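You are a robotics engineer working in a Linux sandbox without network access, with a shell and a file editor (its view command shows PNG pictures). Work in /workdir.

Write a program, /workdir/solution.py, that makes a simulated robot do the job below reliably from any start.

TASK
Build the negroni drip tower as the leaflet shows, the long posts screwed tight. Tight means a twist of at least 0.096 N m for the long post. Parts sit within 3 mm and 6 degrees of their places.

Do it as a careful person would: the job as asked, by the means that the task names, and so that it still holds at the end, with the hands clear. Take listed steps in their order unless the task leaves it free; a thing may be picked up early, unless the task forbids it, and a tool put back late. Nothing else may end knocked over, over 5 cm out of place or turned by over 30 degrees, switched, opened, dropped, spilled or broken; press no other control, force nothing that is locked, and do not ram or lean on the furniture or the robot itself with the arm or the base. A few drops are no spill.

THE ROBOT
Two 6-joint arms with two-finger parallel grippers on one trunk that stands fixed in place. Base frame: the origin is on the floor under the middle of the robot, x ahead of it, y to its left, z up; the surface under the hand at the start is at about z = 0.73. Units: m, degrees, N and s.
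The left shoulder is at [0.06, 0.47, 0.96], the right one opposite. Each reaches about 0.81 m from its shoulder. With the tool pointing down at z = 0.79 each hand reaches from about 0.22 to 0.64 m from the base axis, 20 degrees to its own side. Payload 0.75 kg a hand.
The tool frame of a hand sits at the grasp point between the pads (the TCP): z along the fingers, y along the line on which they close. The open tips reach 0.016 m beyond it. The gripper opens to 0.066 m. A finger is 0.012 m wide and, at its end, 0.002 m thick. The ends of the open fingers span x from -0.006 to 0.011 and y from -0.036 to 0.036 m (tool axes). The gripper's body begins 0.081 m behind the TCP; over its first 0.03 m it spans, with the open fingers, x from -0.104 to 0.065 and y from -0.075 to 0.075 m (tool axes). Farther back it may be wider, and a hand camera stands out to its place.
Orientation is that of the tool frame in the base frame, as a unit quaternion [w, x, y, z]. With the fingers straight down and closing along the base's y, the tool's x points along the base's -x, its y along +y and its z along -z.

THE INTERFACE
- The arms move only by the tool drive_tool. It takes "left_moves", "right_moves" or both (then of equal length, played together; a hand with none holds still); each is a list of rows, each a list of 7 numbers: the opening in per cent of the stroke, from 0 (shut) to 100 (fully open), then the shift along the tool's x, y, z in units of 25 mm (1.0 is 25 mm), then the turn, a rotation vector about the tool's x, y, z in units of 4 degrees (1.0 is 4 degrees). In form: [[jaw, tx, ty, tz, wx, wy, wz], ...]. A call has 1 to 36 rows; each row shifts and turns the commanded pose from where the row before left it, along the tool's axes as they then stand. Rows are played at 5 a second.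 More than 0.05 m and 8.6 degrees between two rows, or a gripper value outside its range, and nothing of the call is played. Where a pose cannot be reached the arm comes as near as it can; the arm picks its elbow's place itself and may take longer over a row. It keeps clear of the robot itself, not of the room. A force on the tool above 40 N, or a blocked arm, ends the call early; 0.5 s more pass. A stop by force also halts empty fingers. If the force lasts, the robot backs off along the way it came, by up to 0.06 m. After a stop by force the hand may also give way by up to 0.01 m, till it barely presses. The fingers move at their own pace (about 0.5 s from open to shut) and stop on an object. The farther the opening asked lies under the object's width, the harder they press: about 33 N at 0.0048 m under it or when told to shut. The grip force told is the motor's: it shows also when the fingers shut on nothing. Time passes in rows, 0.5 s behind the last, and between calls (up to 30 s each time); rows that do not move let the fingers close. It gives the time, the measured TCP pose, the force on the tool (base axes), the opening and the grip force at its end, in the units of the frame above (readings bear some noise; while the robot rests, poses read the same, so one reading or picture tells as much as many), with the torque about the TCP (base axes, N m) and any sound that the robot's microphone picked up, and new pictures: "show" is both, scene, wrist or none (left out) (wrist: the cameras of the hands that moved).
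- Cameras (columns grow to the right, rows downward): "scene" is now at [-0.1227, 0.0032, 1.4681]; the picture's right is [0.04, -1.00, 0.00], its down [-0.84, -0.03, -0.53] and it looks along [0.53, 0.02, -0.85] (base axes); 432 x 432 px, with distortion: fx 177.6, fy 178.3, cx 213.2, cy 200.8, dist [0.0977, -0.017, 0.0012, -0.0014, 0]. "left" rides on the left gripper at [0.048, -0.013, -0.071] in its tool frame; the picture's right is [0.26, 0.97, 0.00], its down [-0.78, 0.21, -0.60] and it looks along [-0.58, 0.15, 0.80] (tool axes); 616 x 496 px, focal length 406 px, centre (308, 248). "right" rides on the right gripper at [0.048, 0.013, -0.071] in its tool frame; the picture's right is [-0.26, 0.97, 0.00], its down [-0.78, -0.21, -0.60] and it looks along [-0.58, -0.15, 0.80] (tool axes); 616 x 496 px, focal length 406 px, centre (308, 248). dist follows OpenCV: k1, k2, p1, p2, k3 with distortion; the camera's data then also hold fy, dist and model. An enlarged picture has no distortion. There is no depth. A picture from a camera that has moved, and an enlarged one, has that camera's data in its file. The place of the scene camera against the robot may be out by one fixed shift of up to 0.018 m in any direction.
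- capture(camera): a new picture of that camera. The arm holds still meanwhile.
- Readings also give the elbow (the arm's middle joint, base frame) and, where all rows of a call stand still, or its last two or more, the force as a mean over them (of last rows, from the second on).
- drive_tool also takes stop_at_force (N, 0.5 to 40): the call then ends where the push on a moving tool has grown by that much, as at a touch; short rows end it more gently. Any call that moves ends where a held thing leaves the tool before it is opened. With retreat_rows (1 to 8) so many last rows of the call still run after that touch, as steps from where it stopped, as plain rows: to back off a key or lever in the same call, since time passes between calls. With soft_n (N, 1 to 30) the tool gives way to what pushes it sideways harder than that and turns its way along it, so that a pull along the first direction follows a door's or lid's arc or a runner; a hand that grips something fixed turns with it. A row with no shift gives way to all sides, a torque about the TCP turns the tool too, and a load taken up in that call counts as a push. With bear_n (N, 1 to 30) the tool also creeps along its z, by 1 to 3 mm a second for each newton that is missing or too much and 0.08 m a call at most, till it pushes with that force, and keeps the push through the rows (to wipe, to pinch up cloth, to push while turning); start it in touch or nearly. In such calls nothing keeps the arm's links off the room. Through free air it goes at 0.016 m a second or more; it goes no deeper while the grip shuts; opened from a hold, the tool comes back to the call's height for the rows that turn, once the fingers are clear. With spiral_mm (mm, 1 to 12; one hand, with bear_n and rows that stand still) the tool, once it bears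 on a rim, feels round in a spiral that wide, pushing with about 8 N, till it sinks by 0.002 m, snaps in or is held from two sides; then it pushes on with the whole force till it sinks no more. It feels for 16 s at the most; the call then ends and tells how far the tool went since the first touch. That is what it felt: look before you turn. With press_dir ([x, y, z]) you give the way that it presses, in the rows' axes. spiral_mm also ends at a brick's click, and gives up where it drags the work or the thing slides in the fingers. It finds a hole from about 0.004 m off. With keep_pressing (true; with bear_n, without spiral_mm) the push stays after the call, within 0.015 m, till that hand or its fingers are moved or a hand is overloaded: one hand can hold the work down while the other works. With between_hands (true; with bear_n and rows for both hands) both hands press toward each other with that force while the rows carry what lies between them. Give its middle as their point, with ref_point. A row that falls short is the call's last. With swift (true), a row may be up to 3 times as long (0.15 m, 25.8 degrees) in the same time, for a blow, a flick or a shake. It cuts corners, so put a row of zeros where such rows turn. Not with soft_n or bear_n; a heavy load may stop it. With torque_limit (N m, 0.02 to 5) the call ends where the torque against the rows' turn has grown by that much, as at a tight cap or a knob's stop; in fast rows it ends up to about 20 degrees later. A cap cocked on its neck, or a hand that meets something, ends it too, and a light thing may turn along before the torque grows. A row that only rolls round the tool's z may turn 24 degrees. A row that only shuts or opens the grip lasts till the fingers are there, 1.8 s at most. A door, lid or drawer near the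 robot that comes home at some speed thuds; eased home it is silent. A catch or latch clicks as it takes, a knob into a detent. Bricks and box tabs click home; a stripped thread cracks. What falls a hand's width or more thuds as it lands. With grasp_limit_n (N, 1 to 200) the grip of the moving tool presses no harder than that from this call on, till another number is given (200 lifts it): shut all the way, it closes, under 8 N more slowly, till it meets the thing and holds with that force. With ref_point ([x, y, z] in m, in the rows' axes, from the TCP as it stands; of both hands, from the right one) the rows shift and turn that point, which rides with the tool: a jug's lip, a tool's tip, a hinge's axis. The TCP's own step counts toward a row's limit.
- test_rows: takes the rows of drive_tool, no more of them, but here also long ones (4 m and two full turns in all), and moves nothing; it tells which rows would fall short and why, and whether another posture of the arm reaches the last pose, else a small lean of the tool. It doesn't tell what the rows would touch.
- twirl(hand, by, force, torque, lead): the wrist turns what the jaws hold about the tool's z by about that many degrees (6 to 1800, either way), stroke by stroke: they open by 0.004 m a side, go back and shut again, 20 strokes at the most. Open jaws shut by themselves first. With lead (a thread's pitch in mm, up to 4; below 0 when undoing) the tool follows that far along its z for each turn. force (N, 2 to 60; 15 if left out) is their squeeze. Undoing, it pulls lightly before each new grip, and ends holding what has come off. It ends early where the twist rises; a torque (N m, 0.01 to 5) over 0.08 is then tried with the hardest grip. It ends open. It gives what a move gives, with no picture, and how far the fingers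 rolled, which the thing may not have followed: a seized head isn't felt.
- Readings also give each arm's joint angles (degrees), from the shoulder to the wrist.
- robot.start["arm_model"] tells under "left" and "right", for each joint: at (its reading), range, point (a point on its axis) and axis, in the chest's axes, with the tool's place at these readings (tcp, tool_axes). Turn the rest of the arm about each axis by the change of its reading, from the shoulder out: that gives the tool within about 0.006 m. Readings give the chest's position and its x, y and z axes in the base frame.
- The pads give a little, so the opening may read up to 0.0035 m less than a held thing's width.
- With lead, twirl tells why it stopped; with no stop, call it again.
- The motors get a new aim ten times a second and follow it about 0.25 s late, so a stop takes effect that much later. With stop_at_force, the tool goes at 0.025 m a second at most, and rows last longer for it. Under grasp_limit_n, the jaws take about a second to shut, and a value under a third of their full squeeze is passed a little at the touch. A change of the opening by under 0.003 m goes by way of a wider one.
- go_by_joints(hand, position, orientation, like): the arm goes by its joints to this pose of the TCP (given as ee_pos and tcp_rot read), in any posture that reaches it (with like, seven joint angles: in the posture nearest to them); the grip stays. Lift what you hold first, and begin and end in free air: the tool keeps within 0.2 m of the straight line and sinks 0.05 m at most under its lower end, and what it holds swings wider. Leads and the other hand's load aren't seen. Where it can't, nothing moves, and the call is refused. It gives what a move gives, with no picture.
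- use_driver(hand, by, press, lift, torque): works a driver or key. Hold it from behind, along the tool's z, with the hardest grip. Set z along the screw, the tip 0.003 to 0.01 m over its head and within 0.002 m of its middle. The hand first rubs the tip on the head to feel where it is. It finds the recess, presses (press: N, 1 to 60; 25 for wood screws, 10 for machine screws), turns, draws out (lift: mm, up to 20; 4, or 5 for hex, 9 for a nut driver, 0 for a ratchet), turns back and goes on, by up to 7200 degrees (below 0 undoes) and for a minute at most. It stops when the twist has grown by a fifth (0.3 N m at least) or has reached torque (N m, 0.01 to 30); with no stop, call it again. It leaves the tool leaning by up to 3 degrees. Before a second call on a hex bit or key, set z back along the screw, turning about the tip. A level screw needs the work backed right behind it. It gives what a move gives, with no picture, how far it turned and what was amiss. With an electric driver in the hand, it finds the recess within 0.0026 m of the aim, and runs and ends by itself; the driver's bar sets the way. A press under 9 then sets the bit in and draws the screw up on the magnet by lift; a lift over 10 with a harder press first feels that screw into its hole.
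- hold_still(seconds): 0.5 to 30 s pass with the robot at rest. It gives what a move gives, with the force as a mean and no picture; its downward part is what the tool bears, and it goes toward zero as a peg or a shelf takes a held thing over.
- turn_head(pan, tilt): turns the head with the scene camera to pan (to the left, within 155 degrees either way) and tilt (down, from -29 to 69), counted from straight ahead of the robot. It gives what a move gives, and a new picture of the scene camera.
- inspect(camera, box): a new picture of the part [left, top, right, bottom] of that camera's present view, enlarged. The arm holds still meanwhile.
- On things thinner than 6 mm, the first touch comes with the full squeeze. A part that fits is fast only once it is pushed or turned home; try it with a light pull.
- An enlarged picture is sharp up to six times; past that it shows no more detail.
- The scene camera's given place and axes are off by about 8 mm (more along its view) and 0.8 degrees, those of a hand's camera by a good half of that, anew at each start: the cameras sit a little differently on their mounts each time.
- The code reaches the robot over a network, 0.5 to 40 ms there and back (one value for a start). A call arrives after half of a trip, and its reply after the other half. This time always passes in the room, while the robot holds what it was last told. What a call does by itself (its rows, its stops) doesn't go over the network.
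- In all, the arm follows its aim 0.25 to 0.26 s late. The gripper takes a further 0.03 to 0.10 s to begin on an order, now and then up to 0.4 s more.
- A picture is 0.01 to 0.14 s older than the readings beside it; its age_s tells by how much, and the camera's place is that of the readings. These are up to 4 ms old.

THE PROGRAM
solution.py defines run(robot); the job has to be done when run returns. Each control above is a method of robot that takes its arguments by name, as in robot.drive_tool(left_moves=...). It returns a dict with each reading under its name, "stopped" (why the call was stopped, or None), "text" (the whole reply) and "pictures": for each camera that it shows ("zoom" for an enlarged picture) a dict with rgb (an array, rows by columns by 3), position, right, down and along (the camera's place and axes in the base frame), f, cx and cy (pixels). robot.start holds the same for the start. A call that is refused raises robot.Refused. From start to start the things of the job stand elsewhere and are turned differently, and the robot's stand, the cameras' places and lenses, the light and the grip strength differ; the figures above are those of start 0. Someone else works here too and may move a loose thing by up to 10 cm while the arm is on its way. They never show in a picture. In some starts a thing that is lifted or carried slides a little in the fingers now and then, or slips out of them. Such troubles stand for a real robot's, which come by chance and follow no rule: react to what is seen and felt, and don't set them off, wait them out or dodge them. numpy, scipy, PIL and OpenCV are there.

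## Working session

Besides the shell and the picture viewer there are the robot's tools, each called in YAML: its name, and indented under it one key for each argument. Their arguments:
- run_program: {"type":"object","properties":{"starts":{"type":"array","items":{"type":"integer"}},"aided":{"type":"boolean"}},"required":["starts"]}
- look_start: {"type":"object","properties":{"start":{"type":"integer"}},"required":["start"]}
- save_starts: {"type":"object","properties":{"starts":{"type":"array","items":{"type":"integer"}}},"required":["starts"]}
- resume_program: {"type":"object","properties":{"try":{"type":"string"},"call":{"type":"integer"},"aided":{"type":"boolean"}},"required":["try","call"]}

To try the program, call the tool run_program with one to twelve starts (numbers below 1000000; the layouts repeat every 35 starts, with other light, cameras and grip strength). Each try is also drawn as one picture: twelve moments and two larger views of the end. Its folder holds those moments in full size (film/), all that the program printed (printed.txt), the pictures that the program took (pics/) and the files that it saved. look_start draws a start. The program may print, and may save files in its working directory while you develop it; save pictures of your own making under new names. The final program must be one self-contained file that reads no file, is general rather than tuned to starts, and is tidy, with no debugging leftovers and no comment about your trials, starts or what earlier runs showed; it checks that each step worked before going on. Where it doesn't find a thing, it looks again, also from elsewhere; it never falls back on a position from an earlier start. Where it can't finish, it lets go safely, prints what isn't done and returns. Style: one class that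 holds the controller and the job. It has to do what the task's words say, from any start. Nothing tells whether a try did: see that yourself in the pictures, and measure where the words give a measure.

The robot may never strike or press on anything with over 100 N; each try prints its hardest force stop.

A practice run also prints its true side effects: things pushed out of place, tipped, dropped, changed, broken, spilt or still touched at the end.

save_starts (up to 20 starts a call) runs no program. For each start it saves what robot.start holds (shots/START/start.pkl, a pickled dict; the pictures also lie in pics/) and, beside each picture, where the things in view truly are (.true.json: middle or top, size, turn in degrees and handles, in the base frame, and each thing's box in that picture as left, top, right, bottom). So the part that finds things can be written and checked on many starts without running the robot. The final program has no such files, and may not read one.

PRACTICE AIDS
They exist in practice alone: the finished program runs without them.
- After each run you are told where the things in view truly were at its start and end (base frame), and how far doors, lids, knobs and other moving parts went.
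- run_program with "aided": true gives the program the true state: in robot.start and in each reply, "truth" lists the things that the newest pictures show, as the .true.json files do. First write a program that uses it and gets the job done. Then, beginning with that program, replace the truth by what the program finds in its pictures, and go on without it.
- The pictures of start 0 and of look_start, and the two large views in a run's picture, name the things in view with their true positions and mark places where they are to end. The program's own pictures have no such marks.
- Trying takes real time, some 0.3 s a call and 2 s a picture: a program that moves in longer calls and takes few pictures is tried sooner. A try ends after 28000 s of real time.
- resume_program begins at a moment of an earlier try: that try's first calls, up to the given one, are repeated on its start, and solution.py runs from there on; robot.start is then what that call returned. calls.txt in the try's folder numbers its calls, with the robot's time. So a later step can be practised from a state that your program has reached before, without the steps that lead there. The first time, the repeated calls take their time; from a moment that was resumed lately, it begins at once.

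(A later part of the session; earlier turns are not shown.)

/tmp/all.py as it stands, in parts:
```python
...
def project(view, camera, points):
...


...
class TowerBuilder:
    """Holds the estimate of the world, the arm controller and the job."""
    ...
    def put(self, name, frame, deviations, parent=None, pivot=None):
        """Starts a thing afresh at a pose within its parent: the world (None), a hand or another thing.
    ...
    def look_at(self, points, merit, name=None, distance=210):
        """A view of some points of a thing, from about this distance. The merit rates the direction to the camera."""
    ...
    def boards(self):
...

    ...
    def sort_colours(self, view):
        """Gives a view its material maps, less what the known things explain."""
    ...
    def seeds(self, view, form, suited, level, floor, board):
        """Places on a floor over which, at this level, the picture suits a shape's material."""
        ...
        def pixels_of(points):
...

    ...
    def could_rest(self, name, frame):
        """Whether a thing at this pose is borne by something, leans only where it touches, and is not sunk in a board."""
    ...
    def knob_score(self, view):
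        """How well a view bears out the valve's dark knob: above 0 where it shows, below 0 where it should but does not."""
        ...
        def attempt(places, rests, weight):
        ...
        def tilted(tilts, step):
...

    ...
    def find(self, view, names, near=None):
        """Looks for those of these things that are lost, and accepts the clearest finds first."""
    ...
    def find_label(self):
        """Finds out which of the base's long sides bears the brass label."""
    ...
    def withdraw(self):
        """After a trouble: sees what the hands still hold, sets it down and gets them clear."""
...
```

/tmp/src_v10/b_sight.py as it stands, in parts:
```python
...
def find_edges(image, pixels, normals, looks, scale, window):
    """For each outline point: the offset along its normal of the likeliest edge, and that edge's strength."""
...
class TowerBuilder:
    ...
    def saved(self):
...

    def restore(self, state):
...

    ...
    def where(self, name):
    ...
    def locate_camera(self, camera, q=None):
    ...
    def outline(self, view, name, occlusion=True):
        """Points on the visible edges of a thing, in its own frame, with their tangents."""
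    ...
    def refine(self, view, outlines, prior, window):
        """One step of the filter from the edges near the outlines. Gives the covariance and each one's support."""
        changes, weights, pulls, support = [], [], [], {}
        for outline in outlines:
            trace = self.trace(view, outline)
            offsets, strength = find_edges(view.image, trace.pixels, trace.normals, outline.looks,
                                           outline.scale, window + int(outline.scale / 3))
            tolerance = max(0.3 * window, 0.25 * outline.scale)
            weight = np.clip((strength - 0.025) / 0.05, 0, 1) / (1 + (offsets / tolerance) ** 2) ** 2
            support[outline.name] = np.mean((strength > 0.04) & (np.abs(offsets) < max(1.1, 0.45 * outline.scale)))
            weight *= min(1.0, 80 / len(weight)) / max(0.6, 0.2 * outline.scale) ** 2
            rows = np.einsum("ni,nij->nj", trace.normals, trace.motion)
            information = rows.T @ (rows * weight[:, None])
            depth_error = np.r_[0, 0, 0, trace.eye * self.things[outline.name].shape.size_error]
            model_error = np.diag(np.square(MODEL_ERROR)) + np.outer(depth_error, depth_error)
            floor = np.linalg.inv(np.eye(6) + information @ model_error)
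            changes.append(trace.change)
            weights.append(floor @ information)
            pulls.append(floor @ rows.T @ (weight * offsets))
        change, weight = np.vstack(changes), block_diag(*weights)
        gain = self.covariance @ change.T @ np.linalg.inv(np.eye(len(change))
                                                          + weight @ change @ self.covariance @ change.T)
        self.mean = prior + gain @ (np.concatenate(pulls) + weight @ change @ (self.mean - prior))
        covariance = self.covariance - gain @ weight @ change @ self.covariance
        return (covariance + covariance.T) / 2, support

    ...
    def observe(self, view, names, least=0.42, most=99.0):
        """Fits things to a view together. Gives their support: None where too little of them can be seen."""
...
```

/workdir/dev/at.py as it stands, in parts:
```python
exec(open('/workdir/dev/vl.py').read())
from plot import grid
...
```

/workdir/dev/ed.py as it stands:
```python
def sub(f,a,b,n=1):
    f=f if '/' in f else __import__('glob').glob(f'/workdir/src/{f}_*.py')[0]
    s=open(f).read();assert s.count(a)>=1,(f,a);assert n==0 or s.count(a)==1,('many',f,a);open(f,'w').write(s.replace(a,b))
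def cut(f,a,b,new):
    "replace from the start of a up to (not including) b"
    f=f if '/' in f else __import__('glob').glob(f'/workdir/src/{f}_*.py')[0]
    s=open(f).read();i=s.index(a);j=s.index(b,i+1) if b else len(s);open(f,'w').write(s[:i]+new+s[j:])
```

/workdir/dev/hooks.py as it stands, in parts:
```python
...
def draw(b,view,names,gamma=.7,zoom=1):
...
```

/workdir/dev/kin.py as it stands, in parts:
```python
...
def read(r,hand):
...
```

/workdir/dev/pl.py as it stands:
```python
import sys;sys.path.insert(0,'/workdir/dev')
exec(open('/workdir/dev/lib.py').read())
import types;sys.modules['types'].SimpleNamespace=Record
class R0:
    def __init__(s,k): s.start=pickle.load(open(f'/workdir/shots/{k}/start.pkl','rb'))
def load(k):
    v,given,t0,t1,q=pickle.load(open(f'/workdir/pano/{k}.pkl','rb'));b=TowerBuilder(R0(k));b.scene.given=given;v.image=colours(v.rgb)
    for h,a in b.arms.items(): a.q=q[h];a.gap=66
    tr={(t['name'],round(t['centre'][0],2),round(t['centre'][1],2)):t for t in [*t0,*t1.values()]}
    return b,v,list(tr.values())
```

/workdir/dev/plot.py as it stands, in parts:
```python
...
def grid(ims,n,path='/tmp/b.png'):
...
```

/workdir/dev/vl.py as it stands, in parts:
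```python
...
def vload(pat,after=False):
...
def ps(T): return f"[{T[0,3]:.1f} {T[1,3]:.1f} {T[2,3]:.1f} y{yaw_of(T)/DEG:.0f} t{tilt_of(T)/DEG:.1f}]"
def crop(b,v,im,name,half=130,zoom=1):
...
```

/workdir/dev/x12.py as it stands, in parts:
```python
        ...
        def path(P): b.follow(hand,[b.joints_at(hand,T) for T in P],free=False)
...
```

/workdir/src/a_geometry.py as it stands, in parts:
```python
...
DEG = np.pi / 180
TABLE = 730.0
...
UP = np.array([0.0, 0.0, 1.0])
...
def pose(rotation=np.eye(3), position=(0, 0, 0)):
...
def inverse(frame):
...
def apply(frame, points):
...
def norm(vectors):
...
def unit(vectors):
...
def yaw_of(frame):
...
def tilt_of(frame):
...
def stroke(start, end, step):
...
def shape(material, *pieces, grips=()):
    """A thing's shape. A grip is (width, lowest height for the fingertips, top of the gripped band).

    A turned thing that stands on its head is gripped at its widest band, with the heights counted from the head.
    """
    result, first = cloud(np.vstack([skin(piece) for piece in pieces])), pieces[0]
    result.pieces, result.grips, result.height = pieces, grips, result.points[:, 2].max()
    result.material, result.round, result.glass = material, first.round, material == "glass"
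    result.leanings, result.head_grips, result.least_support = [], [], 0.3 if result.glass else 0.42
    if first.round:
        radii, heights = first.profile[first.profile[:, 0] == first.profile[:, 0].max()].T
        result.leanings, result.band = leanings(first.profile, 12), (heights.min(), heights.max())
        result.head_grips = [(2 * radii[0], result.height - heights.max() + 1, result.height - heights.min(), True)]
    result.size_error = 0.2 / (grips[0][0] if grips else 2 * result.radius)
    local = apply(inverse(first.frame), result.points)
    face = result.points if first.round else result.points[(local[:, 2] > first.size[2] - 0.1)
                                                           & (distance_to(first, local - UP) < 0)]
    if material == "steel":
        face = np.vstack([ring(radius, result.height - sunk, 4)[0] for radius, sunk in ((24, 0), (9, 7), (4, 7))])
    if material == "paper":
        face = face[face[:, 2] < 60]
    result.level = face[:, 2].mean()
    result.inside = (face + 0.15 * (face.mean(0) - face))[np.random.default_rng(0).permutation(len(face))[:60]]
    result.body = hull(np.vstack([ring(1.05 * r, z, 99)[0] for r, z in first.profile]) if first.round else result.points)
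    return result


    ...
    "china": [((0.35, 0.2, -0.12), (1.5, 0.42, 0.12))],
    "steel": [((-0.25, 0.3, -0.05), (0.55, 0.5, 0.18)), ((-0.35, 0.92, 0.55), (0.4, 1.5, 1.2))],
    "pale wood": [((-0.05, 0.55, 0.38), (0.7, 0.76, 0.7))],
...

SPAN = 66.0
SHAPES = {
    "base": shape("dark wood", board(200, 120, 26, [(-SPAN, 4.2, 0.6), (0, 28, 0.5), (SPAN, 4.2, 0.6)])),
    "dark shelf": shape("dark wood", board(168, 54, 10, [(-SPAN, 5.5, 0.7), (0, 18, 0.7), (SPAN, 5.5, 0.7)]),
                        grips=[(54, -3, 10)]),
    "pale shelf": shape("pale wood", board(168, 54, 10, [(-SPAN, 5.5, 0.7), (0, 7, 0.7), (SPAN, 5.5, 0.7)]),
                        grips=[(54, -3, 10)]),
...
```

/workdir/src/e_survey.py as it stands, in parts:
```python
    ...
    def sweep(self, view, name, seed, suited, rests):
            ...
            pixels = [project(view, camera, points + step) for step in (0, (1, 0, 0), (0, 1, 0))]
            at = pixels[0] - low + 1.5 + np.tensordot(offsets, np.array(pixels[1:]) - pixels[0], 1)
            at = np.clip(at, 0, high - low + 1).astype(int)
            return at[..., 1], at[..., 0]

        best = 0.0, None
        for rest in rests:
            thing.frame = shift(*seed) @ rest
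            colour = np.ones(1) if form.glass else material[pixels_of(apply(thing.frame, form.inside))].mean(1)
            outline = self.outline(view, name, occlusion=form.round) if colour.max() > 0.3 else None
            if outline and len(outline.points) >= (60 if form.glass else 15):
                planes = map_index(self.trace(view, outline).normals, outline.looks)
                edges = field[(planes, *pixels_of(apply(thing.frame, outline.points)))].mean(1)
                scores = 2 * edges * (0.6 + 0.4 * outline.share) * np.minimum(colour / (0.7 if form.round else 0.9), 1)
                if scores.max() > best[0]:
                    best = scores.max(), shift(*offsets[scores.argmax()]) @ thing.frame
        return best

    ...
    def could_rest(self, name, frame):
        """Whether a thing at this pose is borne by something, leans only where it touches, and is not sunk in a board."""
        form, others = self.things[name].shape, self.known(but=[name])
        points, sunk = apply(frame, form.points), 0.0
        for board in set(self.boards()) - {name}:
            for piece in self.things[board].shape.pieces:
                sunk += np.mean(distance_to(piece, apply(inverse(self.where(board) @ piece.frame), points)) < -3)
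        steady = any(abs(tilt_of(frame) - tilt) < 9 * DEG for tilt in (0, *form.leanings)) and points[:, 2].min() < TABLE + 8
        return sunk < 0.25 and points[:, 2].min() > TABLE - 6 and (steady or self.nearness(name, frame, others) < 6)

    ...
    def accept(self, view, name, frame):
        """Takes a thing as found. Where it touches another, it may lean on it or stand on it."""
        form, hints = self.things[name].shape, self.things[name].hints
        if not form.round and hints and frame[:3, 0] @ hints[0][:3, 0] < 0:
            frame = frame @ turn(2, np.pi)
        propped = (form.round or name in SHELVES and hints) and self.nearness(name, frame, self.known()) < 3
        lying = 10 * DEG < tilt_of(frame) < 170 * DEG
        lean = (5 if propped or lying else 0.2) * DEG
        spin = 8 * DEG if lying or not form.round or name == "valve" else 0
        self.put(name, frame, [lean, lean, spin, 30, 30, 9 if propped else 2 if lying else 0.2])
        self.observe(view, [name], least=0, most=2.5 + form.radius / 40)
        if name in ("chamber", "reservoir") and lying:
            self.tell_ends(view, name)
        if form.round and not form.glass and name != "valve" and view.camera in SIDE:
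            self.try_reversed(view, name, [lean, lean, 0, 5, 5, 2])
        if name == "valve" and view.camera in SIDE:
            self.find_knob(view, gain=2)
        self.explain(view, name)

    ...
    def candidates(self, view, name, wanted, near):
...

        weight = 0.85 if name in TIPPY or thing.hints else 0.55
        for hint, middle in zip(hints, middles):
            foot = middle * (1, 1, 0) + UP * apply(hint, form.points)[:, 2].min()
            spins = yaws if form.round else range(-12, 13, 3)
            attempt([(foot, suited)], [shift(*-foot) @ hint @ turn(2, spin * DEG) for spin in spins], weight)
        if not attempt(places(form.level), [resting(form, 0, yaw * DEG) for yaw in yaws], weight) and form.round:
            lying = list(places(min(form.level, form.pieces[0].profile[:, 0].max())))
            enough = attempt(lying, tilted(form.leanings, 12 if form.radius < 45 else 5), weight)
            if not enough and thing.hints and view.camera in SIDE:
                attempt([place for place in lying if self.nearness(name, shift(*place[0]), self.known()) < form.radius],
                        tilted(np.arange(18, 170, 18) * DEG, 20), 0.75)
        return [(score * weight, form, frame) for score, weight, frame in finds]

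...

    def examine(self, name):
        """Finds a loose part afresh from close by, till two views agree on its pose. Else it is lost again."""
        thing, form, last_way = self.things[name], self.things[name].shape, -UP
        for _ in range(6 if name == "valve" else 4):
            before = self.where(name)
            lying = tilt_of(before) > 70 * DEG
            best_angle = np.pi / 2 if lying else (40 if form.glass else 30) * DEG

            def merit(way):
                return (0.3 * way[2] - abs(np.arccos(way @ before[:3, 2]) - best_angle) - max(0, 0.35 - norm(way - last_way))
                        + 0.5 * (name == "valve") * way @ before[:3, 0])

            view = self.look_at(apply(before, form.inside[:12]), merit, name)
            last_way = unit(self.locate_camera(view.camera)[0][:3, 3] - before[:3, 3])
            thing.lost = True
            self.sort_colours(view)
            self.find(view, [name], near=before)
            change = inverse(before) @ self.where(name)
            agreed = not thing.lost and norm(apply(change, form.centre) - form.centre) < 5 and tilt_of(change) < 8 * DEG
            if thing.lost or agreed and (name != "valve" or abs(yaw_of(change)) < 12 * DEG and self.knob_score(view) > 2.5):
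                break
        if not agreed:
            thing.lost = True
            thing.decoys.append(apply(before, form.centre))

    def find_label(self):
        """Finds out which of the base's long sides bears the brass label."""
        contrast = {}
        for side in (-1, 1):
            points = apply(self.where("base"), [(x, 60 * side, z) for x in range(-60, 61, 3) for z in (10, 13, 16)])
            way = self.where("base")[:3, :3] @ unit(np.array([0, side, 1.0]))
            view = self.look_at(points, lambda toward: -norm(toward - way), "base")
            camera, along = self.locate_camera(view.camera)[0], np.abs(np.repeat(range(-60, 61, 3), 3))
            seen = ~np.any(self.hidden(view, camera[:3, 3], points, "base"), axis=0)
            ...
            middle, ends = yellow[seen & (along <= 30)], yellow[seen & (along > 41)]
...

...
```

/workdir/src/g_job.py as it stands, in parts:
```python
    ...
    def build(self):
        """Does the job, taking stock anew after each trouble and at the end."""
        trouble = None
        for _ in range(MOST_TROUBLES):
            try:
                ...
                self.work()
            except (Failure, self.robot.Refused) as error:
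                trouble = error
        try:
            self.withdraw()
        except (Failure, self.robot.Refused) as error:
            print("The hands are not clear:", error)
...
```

```bash
cd /workdir && cp /tmp/src_v10/a_geometry.py src/ && cat > /tmp/e.py <<'EOF'
exec(open('/workdir/dev/ed.py').read())
sub('a','''        result.head_grips = [(2''','''        result.rests = sorted({*result.leanings, np.pi / 2})
        result.head_grips = [(2''')
sub('a','''result.leanings, result.head_grips, result.least_support = [], [], 0.3''','''result.leanings, result.rests, result.head_grips, result.least_support = [], [], [], 0.3''')
sub('a','''
SPAN = 66.0
''','''# The share of its outline that has to show before a stray part counts as found.
CLEAR = {"china": 0.76, "pale wood": 0.67, "dark wood": 0.6, "copper": 0.55, "steel": 0.42, "brass": 0.3, "glass": 0.0}

SPAN = 66.0
''')
sub('e','''for tilt in (0, *form.leanings)) and points''','''for tilt in (0, *form.rests)) and points''')
sub('e','''enough = attempt(lying, tilted(form.leanings,''','''enough = attempt(lying, tilted(form.rests,''')
sub('e','''            colour = np.ones(1) if form.glass else material[pixels_of(apply(thing.frame, form.inside))].mean(1)
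''','''            probes = apply(thing.frame, form.inside)
            if form.material == "steel" and tilt_of(rest) > 15 * DEG:
                probes = apply(thing.frame, form.points[np.argsort(-form.points @ rest[2, :3])[:180:3]])
            colour = np.ones(1) if form.glass else material[pixels_of(probes)].mean(1)
''')
sub('e','''        """Takes a thing as found. Where it touches another, it may lean on it or stand on it."""''',
'''        """Takes a thing as found. Where it touches another, it may lean on it or stand on it."""''')
sub('e','''        trace = self.trace(view, outline)
        offsets, strength = find_edges(view.image, trace.pixels[chosen]''','''        if len(outline.points[chosen]) == 0:
            return 0.0
        trace = self.trace(view, outline)
        offsets, strength = find_edges(view.image, trace.pixels[chosen]''')
cut('e','''    def examine(self, name):''','''    def find_label(self):''','''    def support(self, view, name):
        """The share of a thing's outline that a view bears out."""
        state = self.saved()
        result = self.observe(view, [name], least=0, most=0)[name] or 0.0
        self.restore(state)
        return result

    def examine(self, name):
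        """Finds a loose part afresh from close by, till two views agree on its pose. Else it is lost again."""
        thing, form, last_way = self.things[name], self.things[name].shape, -UP
        needed, shown = (CLEAR[form.material] - 0.01 * len(thing.decoys)) * bool(thing.hints), 0.0
        for _ in range(6 if name == "valve" else 4):
            before = self.where(name)
            lying = tilt_of(before) > 70 * DEG
            best_angle = np.pi / 2 if lying else (40 if form.glass else 30) * DEG

            def merit(way):
                return (0.3 * way[2] - abs(np.arccos(way @ before[:3, 2]) - best_angle) - max(0, 0.35 - norm(way - last_way))
                        + 0.5 * (name == "valve") * way @ before[:3, 0])

            view = self.look_at(apply(before, form.inside[:12]), merit, name)
            last_way = unit(self.locate_camera(view.camera)[0][:3, 3] - before[:3, 3])
            thing.lost = True
            self.sort_colours(view)
            self.find(view, [name], near=before)
            change = inverse(before) @ self.where(name)
            agreed = not thing.lost and norm(apply(change, form.centre) - form.centre) < 5 and tilt_of(change) < 8 * DEG
            shown = max(shown * agreed, self.support(view, name))
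            agreed = agreed and shown >= needed
            if thing.lost or agreed and (name != "valve" or abs(yaw_of(change)) < 12 * DEG and self.knob_score(view) > 2.5):
                break
        if not agreed:
            thing.lost = True
            thing.decoys.append(apply(before, form.centre))

''')
sub('g','''            except (Failure, self.robot.Refused) as error:
                trouble = error
        try:
            self.withdraw()
        except (Failure, self.robot.Refused) as error:''','''            except troubles as error:
                trouble = error
        try:
            self.withdraw()
        except troubles as error:''')
sub('g','''        trouble = None
''','''        trouble, troubles = None, (Failure, self.robot.Refused, ValueError, IndexError, RuntimeError, cv2.error)
''')
EOF
python3 /tmp/e.py; grep -n "sizes\[0\] < 0.7" -A3 src/b_sight.py; grep -n "^scan\|^survey" runs/041_start61/log.txt | head; sed -n 530,600p runs/041_start61/log.txt | grep -v "  go\|  see" | cut -c1-160
```

```text
345:        if sizes[0] < 0.7:
346-            return
347-        axes, sizes = axes[sizes > 0.3], sizes[sizes > 0.3]
348-        axes, sizes = axes * np.minimum(most / sizes, 1)[:, None], np.minimum(sizes, most)
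4:survey[] call 8 t=20.3 cpu=0
115:scan[2] call 74 t=245.4 cpu=58
136:survey[] call 92 t=321.4 cpu=67
160:scan[2] call 106 t=334.2 cpu=70
279:survey[] call 227 t=579.0 cpu=87
303:scan[2] call 240 t=618.1 cpu=129
538:survey[] call 438 t=1026.7 cpu=147
551:scan[2] call 449 t=None cpu=155
571:scan[8] call 465 t=None cpu=168
609:scan[28] call 493 t=None cpu=202
  held right tilt 10 gap 45.1 cost 2
!! DROP basket [378.2 -174.3 766.9 y-2 t0.5]
!! call 434 install['basket'] Failure injected drop ['install', 'place', 'hover', 'carry_low', 'travel', 'follow', 'follow', 'drive']
withdraw[] call 434 t=1016.3 cpu=147
survey[] call 438 t=1026.7 cpu=147
  find_all 449 missing ['basket']
  find_all 449 missing ['basket']
scan[2] call 449 t=None cpu=155
  find_all 451 missing ['basket']
  find_all 453 missing ['basket']
  find_all 465 missing ['basket']
  find_all 465 missing ['basket']
scan[8] call 465 t=None cpu=168
  find_all 467 missing ['basket']
  find_all 469 missing ['basket']
  find_all 471 missing ['basket']
  find_all 473 missing ['basket']
  find_all 475 missing ['basket']
  find_all 477 missing ['basket']
  find_all 479 missing ['basket']
  find_all 481 missing ['basket']
```

```bash
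cd /workdir && cat > /tmp/e.py <<'EOF'
exec(open('/workdir/dev/ed.py').read())
cut('e','''    def support(self, view, name):''','''    def examine(self, name):''','''    def support(self, view, name):
        """The share of a thing's outline that a view bears out. The estimate stays as it is."""
        return self.observe(view, [name], least=np.inf)[name] or 0.0

''')
sub('e','''            shown = max(shown * agreed, self.support(view, name))
''','''            shown = 0.0 if thing.lost else max(shown * agreed, self.support(view, name))
''')
EOF
python3 /tmp/e.py; cat > dev/x16.py <<'EOF'
# x16.py RUN name x,y,z first last : redo the search for a lost thing in all views that show the point
exec(open('/workdir/dev/vl.py').read())
run,n,p,a,z=sys.argv[1:6];n=n.replace('_',' ');p=np.array(eval(p),float);ims=[]
for f in sorted(glob.glob(f'/workdir/runs/{run}/vw/[0-9]*.pkl')):
    k=int(os.path.basename(f)[:4])
    if not int(a)<=k<=int(z): continue
    b,v=vload(f[14:]);u=project(v,b.locate_camera(v.camera)[0],p)
    if not ((u>20).all() and (u<np.array(v.image.shape[1::-1])-20).all()): continue
    th=b.things[n];th.lost=True;b.observe(v,b.boards(),least=.6);b.sort_colours(v);t=time.process_time();b.find(v,[n])
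    c=apply(b.where(n),th.shape.centre)
    print(k,v.camera,'lost' if th.lost else (ps(b.where(n)),np.round(c-p),'%.2f'%b.support(v,n)),'%.0fs'%(time.process_time()-t),flush=True)
    im=cv2.getRectSubPix(draw(b,v,[] if th.lost else [n]),(220,220),tuple(map(float,u)));cv2.putText(im,str(k),(5,14),0,.45,(255,255,0),1);ims.append(im)
grid(ims,7)
EOF
(OMP_NUM_THREADS=1 python3 dev/x16.py 041_start61 basket 355,-202,752 440 560 > /tmp/o1.txt 2>&1; cp /tmp/b.png /tmp/b1.png) ; cat /tmp/o1.txt
```

```text
449 scene lost 3s
451 right lost 1s
453 right lost 4s
465 scene lost 3s
467 right ('[634.9 -260.3 802.1 y179 t147.9]', array([270., -58.,  34.]), '0.67') 7s
469 right lost 5s
471 right lost 1s
479 right lost 0s
493 scene lost 3s
495 right lost 2s
497 right lost 1s
499 right lost 2s
516 right lost 6s
533 left lost 1s
538 right lost 0s
```

View /tmp/b1.png

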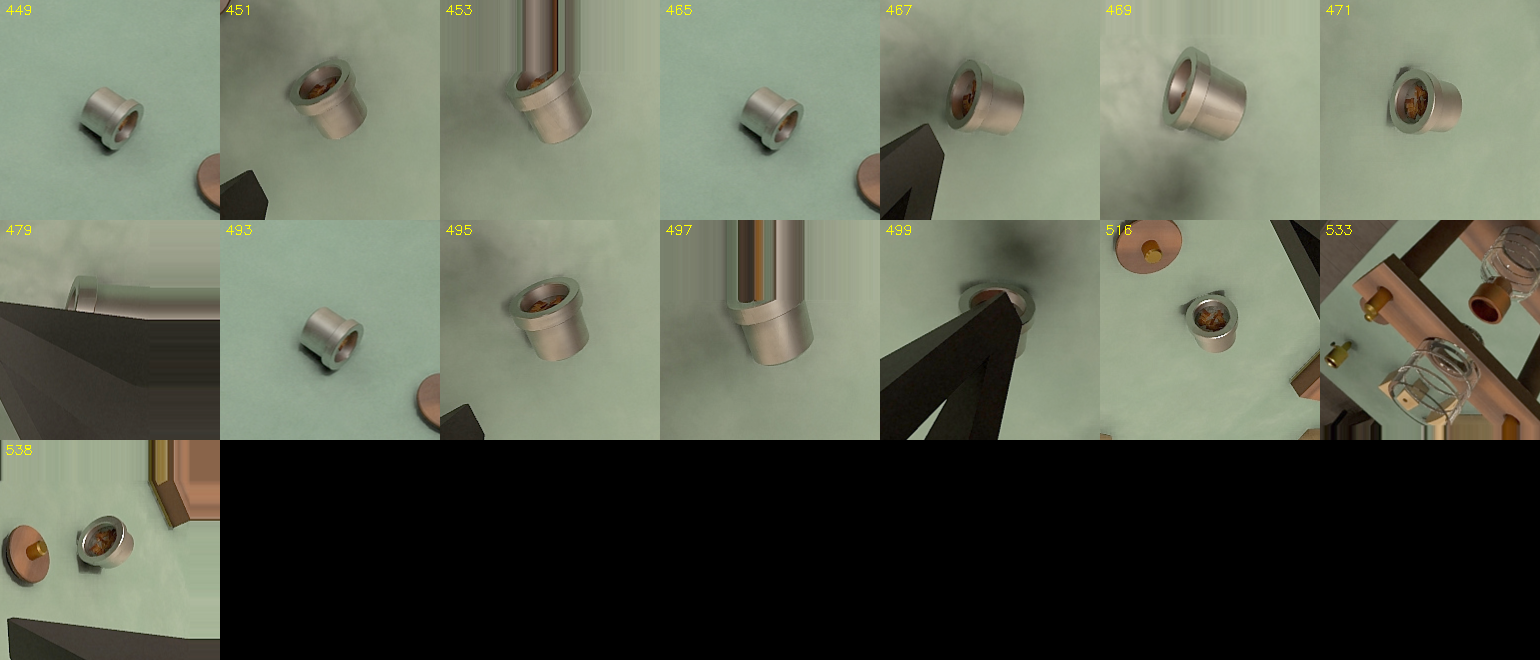

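```bash
cd /workdir && cat > /tmp/t.py <<'EOF'
exec(open('/workdir/dev/vl.py').read())
p=np.array([355,-202,752.]);ims=[];ims2=[]
for k in (449,451,467,469,471,495,516,538):
    b,v=vload(f'041_start61/vw/{k:04d}*.pkl');u=project(v,b.locate_camera(v.camera)[0],p);b.things['basket'].lost=True;b.sort_colours(v)
    image=v.image;pixels = image[::4, ::4, :3].reshape(-1, 3)
    pixels = pixels[pixels[:, 0] > np.percentile(pixels[:, 0], 90) - 1.0]
    greenest = np.median(pixels[pixels[:, 1] <= np.percentile(pixels[:, 1], 15)], axis=0)
    colour = image[..., :3] - np.median(pixels[norm((pixels - greenest)[:, 1:]) < 0.12], axis=0)
    c=cv2.getRectSubPix(np.ascontiguousarray(colour[...,1]),(140,140),tuple(map(float,u)));m=cv2.getRectSubPix(v.unexplained['steel'].astype(np.float32),(140,140),tuple(map(float,u)))
    C=np.stack([cv2.getRectSubPix(np.ascontiguousarray(colour[...,i]),(90,90),tuple(map(float,u))) for i in range(3)],-1).reshape(-1,3);C=C[(C[:,1]>.15)&(C[:,1]<.7)]
    print(k,np.percentile(C,[15,50,85],axis=0).T.round(2).tolist(),[np.round(s) for s in b.seeds(v,SHAPES['basket'],v.unexplained['steel'],23,TABLE,None)])
    ims.append(np.repeat((m*255).astype(np.uint8)[...,None],3,2));ims2.append(cv2.getRectSubPix(v.rgb,(140,140),tuple(map(float,u))))
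grid(ims2+ims,8)
EOF
OMP_NUM_THREADS=1 python3 /tmp/t.py | cut -c1-330
```

```text
449 [[-0.51, -0.07, 0.21], [0.23, 0.35, 0.42], [0.02, 0.08, 0.14]] [array([ 361., -204.,  730.]), array([790., -54., 730.]), array([754., -57., 730.]), array([718., -60., 730.]), array([ 646., -486.,  730.]), array([ 625., -516.,  730.])]
451 [[-0.74, -0.35, -0.06], [0.26, 0.4, 0.44], [0.07, 0.11, 0.15]] [array([ 361., -198.,  730.])]
467 [[-0.85, -0.39, -0.13], [0.26, 0.39, 0.45], [0.07, 0.12, 0.16]] [array([ 361., -201.,  730.]), array([ 655., -120.,  730.])]
469 [[-0.56, -0.19, 0.1], [0.26, 0.36, 0.42], [0.03, 0.09, 0.15]] [array([ 355., -201.,  730.])]
471 [[-0.88, -0.44, -0.03], [0.24, 0.39, 0.44], [0.09, 0.12, 0.15]] [array([ 367., -195.,  730.])]
495 [[-0.7, -0.29, -0.04], [0.27, 0.39, 0.44], [0.06, 0.11, 0.16]] [array([ 358., -198.,  730.]), array([877., 549., 730.])]
516 [[-0.99, -0.41, -0.04], [0.21, 0.34, 0.41], [0.07, 0.12, 0.19]] [array([ 370., -189.,  730.]), array([ 652., -123.,  730.])]
538 [[-0.97, -0.55, -0.03], [0.21, 0.34, 0.42], [0.07, 0.11, 0.18]] [array([ 367., -186.,  730.])]
```

```bash
cd /workdir && cat > /tmp/e.py <<'EOF'
exec(open('/workdir/dev/ed.py').read())
sub('a','''"steel": [((-0.25, 0.3, -0.05)''','''"steel": [((-0.7, 0.3, -0.05)''')
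EOF
python3 /tmp/e.py; cat dev/s2.py; (OMP_NUM_THREADS=1 python3 dev/x16.py 041_start61 basket 355,-202,752 440 560 > /tmp/o1.txt 2>&1; cp /tmp/b.png /tmp/b1.png) & (OMP_NUM_THREADS=1 python3 dev/x16.py 041_start59 spreader 340,-39,754 520 760 > /tmp/o2.txt 2>&1; cp /tmp/b.png /tmp/b2.png); wait; cat /tmp/o1.txt /tmp/o2.txt
```

```text
exec(open('/workdir/dev/pl.py').read())
for k in map(int,sys.argv[1:]):
    b,v,tr=load(k);t=time.time();b.sort_colours(v);b.find_all(v);dt=time.time()-t
    C=lambda n:apply(b.where(n),b.things[n].shape.centre*(0,0,1) if b.things[n].shape.round else b.things[n].shape.centre)
    pairs=[]
    for x in tr:
        kd=KIND.get(x['name'],x['name']);ns=[n for n in b.known() if b.things[n].kind==kd]
        if ns: n=min(ns,key=lambda n:norm(C(n)-1e3*np.array(x['centre'])));pairs.append((n,C(n),1e3*np.array(x['centre']),x))
    A=np.array([np.r_[p[1][:2],1] for p in pairs]);B=np.array([p[2][:2] for p in pairs]);w=np.ones(len(A))
    for _ in range(9): M=np.linalg.lstsq(A*w[:,None],B*w[:,None],rcond=None)[0];e=norm(A@M-B);w=1/(1+e/2)
    bad=[f"{p[0]}:{d:.0f}mm t{tilt_of(b.where(p[0]))/DEG:.0f}/{p[3]['tilt']}" for p,d in zip(pairs,e) if d>4 or abs(tilt_of(b.where(p[0]))/DEG-p[3]['tilt'])>6]
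    print(k,'%.0fs'%dt,'LOST',[n for n in b.things if b.things[n].lost],'BAD',bad,'low',{n:round(float(t.score),2) for n,t in b.things.items() if getattr(t,'score',1)<.5},flush=True)
    cv2.imwrite(f'/tmp/f{k}.png',draw(b,v,b.known())[...,::-1]);pickle.dump((b.saved(),b.table_rays),open(f'/workdir/pano/f{k}.pkl','wb'))
449 scene ('[361.9 -188.4 750.4 y19 t83.3]', array([-6.,  1.,  1.]), '0.69') 5s
451 right lost 8s
453 right lost 8s
465 scene ('[361.9 -188.6 749.7 y39 t82.1]', array([-6.,  1.,  0.]), '0.67') 6s
467 right ('[634.9 -260.3 802.1 y179 t147.9]', array([270., -58.,  34.]), '0.67') 13s
469 right lost 5s
471 right lost 4s
479 right lost 4s
493 scene ('[361.8 -188.3 750.7 y25 t84.1]', array([-7.,  1.,  1.]), '0.66') 6s
495 right ('[204.7 25.0 765.6 y-1 t110.2]', array([-133.,  227.,    7.]), '0.51') 10s
497 right lost 3s
499 right ('[243.2 576.8 756.9 y-94 t90.0]', array([-93., 778.,   5.]), '0.77') 13s
516 right lost 6s
533 left ('[262.9 -124.6 751.0 y-40 t84.5]', array([-111.,   77.,    1.]), '0.55') 12s
538 right lost 3s
531 scene ('[323.6 -29.2 753.4 y7 t89.9]', array([-17.,   2.,  -0.]), '0.94') 1s
534 right lost 1s
536 right ('[323.2 -29.1 753.6 y-88 t90.7]', array([-17.,   2.,  -0.]), '0.63') 3s
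548 scene ('[323.6 -29.3 753.4 y71 t89.9]', array([-16.,   2.,  -1.]), '0.95') 1s
550 left ('[313.5 46.0 931.9 y-10 t177.2]', array([-27.,  85., 170.]), '0.70') 13s
552 left ('[419.7 21.6 898.8 y-64 t87.7]', array([ 73.,  65., 145.]), '0.60') 2s
573 left lost 1s
591 scene ('[323.6 -29.1 753.4 y64 t89.9]', array([-16.,   2.,  -0.]), '0.97') 1s
607 scene ('[323.6 -29.0 753.4 y27 t89.7]', array([-16.,   2.,  -0.]), '0.94') 1s
621 left lost 1s
635 scene ('[322.8 -29.0 753.4 y98 t89.8]', array([-17.,   3.,  -1.]), '0.92') 1s
659 left lost 0s
663 left lost 1s
665 left lost 1s
671 right lost 1s
673 right lost 0s
677 right lost 2s
679 right lost 0s
683 right lost 1s
704 scene ('[323.7 -29.0 753.4 y172 t89.9]', array([-16.,   2.,  -1.]), '0.93') 1s
720 scene ('[323.7 -28.7 753.6 y-119 t90.4]', array([-16.,   3.,  -0.]), '0.92') 1s
748 scene ('[323.7 -29.0 753.4 y165 t89.9]', array([-16.,   3.,  -1.]), '0.96') 1s
```

```bash
cd /workdir && cat > /tmp/t.py <<'EOF'
exec(open('/workdir/dev/vl.py').read())
b,v=vload('041_start61/vw/0449*.pkl');b.things['basket'].lost=True;b.sort_colours(v);b.find(v,['basket']);T=b.where('basket');print(ps(T))
old=TowerBuilder.sweep;ims=[]
def sw(s,view,name,seed,suited,rests):
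    r=old(s,view,name,seed,suited,rests)
    if norm(seed[:2]-(360,-200))<30: print('    sweep',np.round(seed),len(rests),'%.2f'%r[0],r[1] is not None and (ps(r[1]),s.could_rest(name,r[1])))
    return r
TowerBuilder.sweep=sw
for k in (451,467,469,471,495,516,538):
    b,v=vload(f'041_start61/vw/{k:04d}*.pkl');n='basket';b.things[n].lost=True;b.observe(v,b.boards(),least=.6);b.sort_colours(v);print(k)
    b.find(v,[n],near=T);print('  ',b.things[n].lost,ps(b.where(n)),b.support(v,n))
    if b.things[n].lost: b.put(n,T,[.05,.05,.1,3,3,1]);print('  direct',b.observe(v,[n],least=0),ps(b.where(n)))
    ims.append(crop(b,v,draw(b,v,[n],zoom=2),n,120,2))
grid(ims,7)
EOF
OMP_NUM_THREADS=1 python3 /tmp/t.py | cut -c1-330
```

```text
[361.5 -188.3 751.0 y28 t84.6]
451
    sweep [ 348. -201.  730.] 1 0.57 ('[361.5 -188.3 751.0 y28 t84.6]', np.True_)
    sweep [ 348. -201.  730.] 1 0.29 ('[338.4 -211.0 730.0 y0 t0.0]', np.True_)
    sweep [ 348. -201.  730.] 61 0.52 ('[364.5 -193.2 749.7 y36 t82.2]', np.True_)
   False [362.4 -189.5 749.9 y11 t82.4] 0.65625
467
    sweep [ 348. -201.  730.] 1 0.63 ('[361.5 -188.3 751.0 y28 t84.6]', np.True_)
    sweep [ 348. -201.  730.] 1 0.26 ('[344.0 -202.6 730.0 y0 t0.0]', np.True_)
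    sweep [ 348. -201.  730.] 61 0.49 ('[359.1 -187.6 749.7 y48 t82.2]', np.True_)
    sweep [ 358. -198.  730.] 61 0.48 ('[359.1 -187.2 749.7 y48 t82.2]', np.True_)
   False [362.0 -189.1 749.7 y56 t82.1] 0.6778242677824268
469
    sweep [ 348. -201.  730.] 1 0.58 ('[361.5 -188.3 751.0 y28 t84.6]', np.True_)
    sweep [ 348. -201.  730.] 1 0.35 ('[348.2 -202.6 730.0 y0 t0.0]', np.True_)
    sweep [ 348. -201.  730.] 61 0.46 ('[364.5 -193.2 749.7 y36 t82.2]', np.True_)
   False [362.2 -189.9 750.6 y5 t83.7] 0.6553191489361702
471
    sweep [ 348. -201.  730.] 1 0.59 ('[361.5 -188.3 751.0 y28 t84.6]', np.True_)
    sweep [ 348. -201.  730.] 1 0.26 ('[331.5 -213.7 730.0 y0 t0.0]', np.True_)
    sweep [ 348. -201.  730.] 61 0.53 ('[360.5 -186.2 749.7 y48 t82.2]', np.True_)
    sweep [ 364. -192.  730.] 61 0.55 ('[359.5 -186.8 749.7 y48 t82.2]', np.True_)
   False [362.3 -189.2 749.6 y44 t81.1] 0.7232142857142857
495
    sweep [ 348. -201.  730.] 1 0.54 ('[361.5 -188.3 751.0 y28 t84.6]', np.True_)
    sweep [ 348. -201.  730.] 1 0.32 ('[346.8 -202.6 730.0 y0 t0.0]', np.True_)
    sweep [ 348. -201.  730.] 61 0.45 ('[364.5 -193.2 749.7 y36 t82.2]', np.True_)
   False [362.5 -189.5 750.2 y-1 t82.8] 0.620253164556962
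516
    sweep [ 348. -201.  730.] 1 0.64 ('[361.5 -188.3 751.0 y28 t84.6]', np.True_)
    sweep [ 348. -201.  730.] 1 0.26 ('[349.6 -204.0 730.0 y0 t0.0]', np.True_)
    sweep [ 358. -195.  730.] 1 0.26 ('[348.2 -204.8 730.0 y0 t0.0]', np.True_)
    sweep [ 348. -201.  730.] 61 0.59 ('[359.1 -187.6 749.7 y48 t82.2]', np.True_)
    sweep [ 367. -183.  730.] 61 0.39 ('[350.8 -170.4 749.7 y84 t82.2]', np.True_)
   False [361.2 -190.4 749.5 y42 t79.6] 0.7515527950310559
538
    sweep [ 348. -201.  730.] 1 0.63 ('[360.1 -191.1 751.0 y28 t84.6]', np.True_)
    sweep [ 348. -201.  730.] 1 0.40 ('[348.2 -206.8 730.0 y0 t0.0]', np.True_)
    sweep [ 348. -201.  730.] 61 0.61 ('[359.1 -189.0 749.7 y48 t82.2]', np.True_)
    sweep [ 367. -180.  730.] 61 0.32 ('[357.4 -176.4 753.6 y72 t90.0]', np.True_)
   False [360.8 -191.3 749.6 y49 t80.9] 0.860655737704918
```

```bash
cd /workdir && sed -i 's/b.find(v,\[n\],near=T)/b.find(v,[n])/; s/^    ims.append.*/    P=apply(T,SHAPES["basket"].points[np.argsort(-SHAPES["basket"].points@T[2,:3])[:180:3]]);u=project(v,b.locate_camera(v.camera)[0],P);b.things[n].lost=True;b.sort_colours(v);print("  col",sample(v.unexplained["steel"].astype(np.float32),u[None]).mean(),sample(v.materials["steel"].astype(np.float32),u[None]).mean(),b.things[n].hints and [ps(h) for h in b.things[n].hints])/; s/^grid.*//' /tmp/t.py && OMP_NUM_THREADS=1 python3 /tmp/t.py | cut -c1-230
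```

```text
[361.5 -188.3 751.0 y28 t84.6]
451
    sweep [ 379. -190.  730.] 1 0.12 ('[363.1 -199.3 730.0 y0 t0.2]', np.True_)
    sweep [ 379. -190.  730.] 1 0.12 ('[363.2 -199.3 730.0 y0 t0.0]', np.True_)
    sweep [ 379. -190.  730.] 61 0.13 ('[381.7 -202.1 753.6 y0 t90.0]', np.True_)
    sweep [ 355. -198.  730.] 61 0.29 ('[360.4 -187.0 753.6 y48 t90.0]', np.True_)
   True [339.1 40.9 920.2 y160 t162.0] 0.0
  direct {'basket': np.float64(0.6741071428571429)} [362.4 -189.4 749.8 y27 t82.3]
  col 0.4125719 0.4125719 ['[376.3 -156.2 768.5 y-6 t0.5]', '[378.5 -189.5 730.0 y0 t0.2]', '[333.5 42.8 886.9 y-19 t0.1]']
467
    sweep [ 379. -190.  730.] 1 0.14 ('[363.1 -200.7 730.0 y0 t0.2]', np.True_)
    sweep [ 379. -190.  730.] 1 0.14 ('[363.2 -200.7 730.0 y0 t0.0]', np.True_)
    sweep [ 352. -201.  730.] 1 0.20 ('[345.0 -202.4 730.0 y0 t0.0]', np.True_)
    sweep [ 379. -190.  730.] 61 0.13 ('[382.7 -208.8 753.6 y-12 t90.0]', np.True_)
    sweep [ 358. -198.  730.] 61 0.29 ('[359.2 -187.0 753.6 y48 t90.0]', np.True_)
   False [634.9 -260.3 802.1 y179 t147.9] 0.6717557251908397
  col 0.4052545 0.4052545 ['[376.3 -156.2 768.5 y-6 t0.5]', '[378.5 -189.5 730.0 y0 t0.2]', '[333.5 42.8 886.9 y-19 t0.1]']
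469
    sweep [ 379. -190.  730.] 1 0.13 ('[361.7 -202.1 730.0 y0 t0.2]', np.True_)
    sweep [ 379. -190.  730.] 1 0.13 ('[361.8 -202.1 730.0 y0 t0.0]', np.True_)
    sweep [ 352. -201.  730.] 1 0.34 ('[347.7 -202.4 730.0 y0 t0.0]', np.True_)
    sweep [ 379. -190.  730.] 61 0.13 ('[374.1 -201.8 749.7 y-48 t82.2]', np.True_)
    sweep [ 352. -201.  730.] 61 0.28 ('[349.3 -199.6 767.0 y180 t180.0]', np.True_)
   True [621.4 -281.0 799.9 y160 t162.0] 0.3125
  direct {'basket': np.float64(0.6394849785407726)} [362.3 -189.9 750.6 y25 t83.8]
  col 0.47314987 0.47314987 ['[376.3 -156.2 768.5 y-6 t0.5]', '[378.5 -189.5 730.0 y0 t0.2]', '[333.5 42.8 886.9 y-19 t0.1]']
471
    sweep [ 379. -190.  730.] 1 0.10 ('[363.1 -203.5 730.0 y0 t0.2]', np.True_)
    sweep [ 379. -190.  730.] 1 0.10 ('[363.2 -202.1 730.0 y0 t0.0]', np.True_)
    sweep [ 355. -198.  730.] 1 0.14 ('[352.1 -198.0 730.0 y0 t0.0]', np.True_)
    sweep [ 379. -190.  730.] 61 0.16 ('[383.1 -202.1 753.6 y0 t90.0]', np.True_)
    sweep [ 364. -192.  730.] 61 0.30 ('[359.5 -186.8 749.7 y48 t82.2]', np.True_)
   True [339.1 40.9 798.2 y160 t162.0] 0.0
  direct {'basket': np.float64(0.7035398230088495)} [362.6 -189.1 749.7 y32 t81.6]
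  col 0.42289275 0.42289275 ['[376.3 -156.2 768.5 y-6 t0.5]', '[378.5 -189.5 730.0 y0 t0.2]', '[333.5 42.8 886.9 y-19 t0.1]']
495
    sweep [ 379. -190.  730.] 1 0.13 ('[360.3 -196.5 730.0 y0 t0.2]', np.True_)
    sweep [ 379. -190.  730.] 1 0.13 ('[359.0 -195.1 730.0 y0 t0.0]', np.True_)
    sweep [ 379. -190.  730.] 61 0.13 ('[359.1 -191.0 767.0 y180 t180.0]', np.True_)
    sweep [ 355. -198.  730.] 61 0.25 ('[350.9 -203.6 767.0 y180 t180.0]', np.True_)
   False [204.7 25.0 765.6 y-1 t110.2] 0.5104895104895105
  col 0.43225527 0.43225527 ['[376.3 -156.2 768.5 y-6 t0.5]', '[378.5 -189.5 730.0 y0 t0.2]', '[333.5 42.8 886.9 y-19 t0.1]']
516
    sweep [ 379. -190.  730.] 1 0.09 ('[363.1 -197.9 730.0 y0 t0.2]', np.True_)
    sweep [ 379. -190.  730.] 1 0.08 ('[363.2 -197.9 730.0 y0 t0.0]', np.True_)
    sweep [ 358. -195.  730.] 1 0.11 ('[348.2 -190.8 730.0 y0 t0.0]', np.True_)
    sweep [ 379. -190.  730.] 61 0.18 ('[381.7 -203.5 753.6 y0 t90.0]', np.True_)
    sweep [ 367. -183.  730.] 61 0.23 ('[349.4 -171.8 749.7 y84 t82.2]', np.True_)
   True [576.4 -272.0 799.9 y160 t162.0] 0.34285714285714286
  direct {'basket': np.float64(0.7852760736196319)} [361.5 -190.3 749.6 y36 t80.3]
  col 0.40095195 0.40095195 ['[376.3 -156.2 768.5 y-6 t0.5]', '[378.5 -189.5 730.0 y0 t0.2]', '[333.5 42.8 886.9 y-19 t0.1]']
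538
    sweep [ 379. -190.  730.] 1 0.10 ('[363.1 -203.5 730.0 y0 t0.2]', np.True_)
    sweep [ 379. -190.  730.] 1 0.10 ('[363.2 -203.5 730.0 y0 t0.0]', np.True_)
    sweep [ 358. -201.  730.] 1 0.18 ('[346.8 -206.6 730.0 y0 t0.0]', np.True_)
    sweep [ 379. -190.  730.] 61 0.16 ('[357.7 -189.6 767.0 y180 t180.0]', np.True_)
    sweep [ 367. -180.  730.] 61 0.16 ('[357.4 -176.4 753.6 y72 t90.0]', np.True_)
   True [193.1 -501.0 767.0 y180 t180.0] 0.2421875
  direct {'basket': np.float64(0.859504132231405)} [360.9 -190.9 749.7 y32 t81.3]
  col 0.40424785 0.40424785 ['[376.3 -156.2 768.5 y-6 t0.5]', '[378.5 -189.5 730.0 y0 t0.2]', '[333.5 42.8 886.9 y-19 t0.1]']
```

```bash
cd /workdir && cat > /tmp/e.py <<'EOF'
exec(open('/workdir/dev/ed.py').read())
sub('e','''            probes = apply(thing.frame, form.inside)
            if form.material == "steel" and tilt_of(rest) > 15 * DEG:
                probes = apply(thing.frame, form.points[np.argsort(-form.points @ rest[2, :3])[:180:3]])
            colour = np.ones(1) if form.glass else material[pixels_of(probes)].mean(1)
''','''            mirroring = form.material == "steel" and tilt_of(rest) > 15 * DEG
            probes = stroke((0, 0, 2), (0, 0, form.height - 6), 2)[0] if mirroring else form.inside
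            colour = np.ones(1) if form.glass else material[pixels_of(apply(thing.frame, probes))].mean(1)
''')
EOF
python3 /tmp/e.py; (OMP_NUM_THREADS=1 python3 dev/x16.py 041_start61 basket 355,-202,752 440 560 > /tmp/o1.txt 2>&1; cp /tmp/b.png /tmp/b1.png) & (ls pano | head -50 | tr '\n' ' '; OMP_NUM_THREADS=1 python3 dev/s2.py 0 1 2 3 4 5 6 7 8 9 10 11 > /tmp/o2.txt 2>&1); wait; cat /tmp/o1.txt /tmp/o2.txt
```

```text
0.pkl 0.png 1.pkl 1.png 10.pkl 10.png 11.pkl 11.png 12.pkl 12.png 13.pkl 13.png 14.pkl 14.png 15.pkl 15.png 16.pkl 16.png 17.pkl 17.png 18.pkl 18.png 19.pkl 19.png 2.pkl 2.png 3.pkl 3.png 4.pkl 4.png 5.pkl 5.png 6.pkl 6.png 7.pkl 7.png 8.pkl 8.png 9.pkl 9.png f0.pkl f1.pkl f10.pkl f11.pkl f12.pkl f13.pkl f14.pkl f15.pkl f16.pkl f17.pkl 449 scene ('[361.9 -188.6 749.8 y22 t82.3]', array([-6.,  1.,  0.]), '0.69') 8s
451 right ('[362.6 -189.4 749.8 y67 t82.0]', array([-6.,  0.,  0.]), '0.65') 10s
453 right lost 10s
465 scene ('[362.1 -188.5 749.8 y21 t82.2]', array([-6.,  1.,  0.]), '0.65') 8s
467 right ('[362.4 -189.3 749.8 y17 t82.1]', array([-6.,  0.,  0.]), '0.69') 17s
469 right ('[362.2 -189.8 750.5 y58 t83.7]', array([-7., -0.,  1.]), '0.64') 5s
471 right ('[182.4 -66.5 753.4 y-170 t89.6]', array([-154.,  134.,    2.]), '0.63') 6s
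479 right lost 4s
493 scene ('[362.0 -188.4 749.9 y53 t82.5]', array([-6.,  1.,  0.]), '0.69') 8s
495 right ('[362.5 -189.3 749.7 y31 t81.7]', array([-6.,  0.,  0.]), '0.63') 9s
497 right ('[360.7 37.7 778.1 y43 t72.9]', array([ -7., 228.,  32.]), '0.67') 4s
499 right ('[188.0 -80.5 754.3 y-9 t91.2]', array([-149.,  122.,    2.]), '0.55') 18s
516 right ('[607.4 -307.9 802.3 y162 t149.8]', array([ 243., -104.,   34.]), '0.77') 8s
533 left ('[262.9 -124.6 751.0 y-40 t84.5]', array([-111.,   77.,    1.]), '0.55') 24s
538 right lost 3s
0 33s LOST [] BAD ['valve:5mm t0/0', 'reservoir:10mm t0/0'] low {}
1 36s LOST [] BAD ['valve:5mm t0/0', 'reservoir:26mm t91/90'] low {}
2 38s LOST [] BAD ['valve:4mm t0/0', 'reservoir:11mm t0/0'] low {}
3 34s LOST [] BAD ['valve:5mm t0/0', 'reservoir:5mm t4/4'] low {}
4 33s LOST [] BAD ['valve:5mm t0/0'] low {}
5 32s LOST [] BAD ['valve:5mm t0/0'] low {}
6 29s LOST [] BAD ['valve:4mm t0/0'] low {}
7 28s LOST [] BAD ['valve:4mm t0/0'] low {}
8 29s LOST [] BAD ['valve:5mm t0/0'] low {}
9 30s LOST [] BAD ['finial 1:39mm t0/0', 'valve:21mm t0/61'] low {}
10 30s LOST [] BAD ['chamber:5mm t1/0', 'valve:4mm t0/0'] low {}
11 30s LOST [] BAD ['valve:5mm t0/0', 'reservoir:6mm t4/4'] low {}
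```

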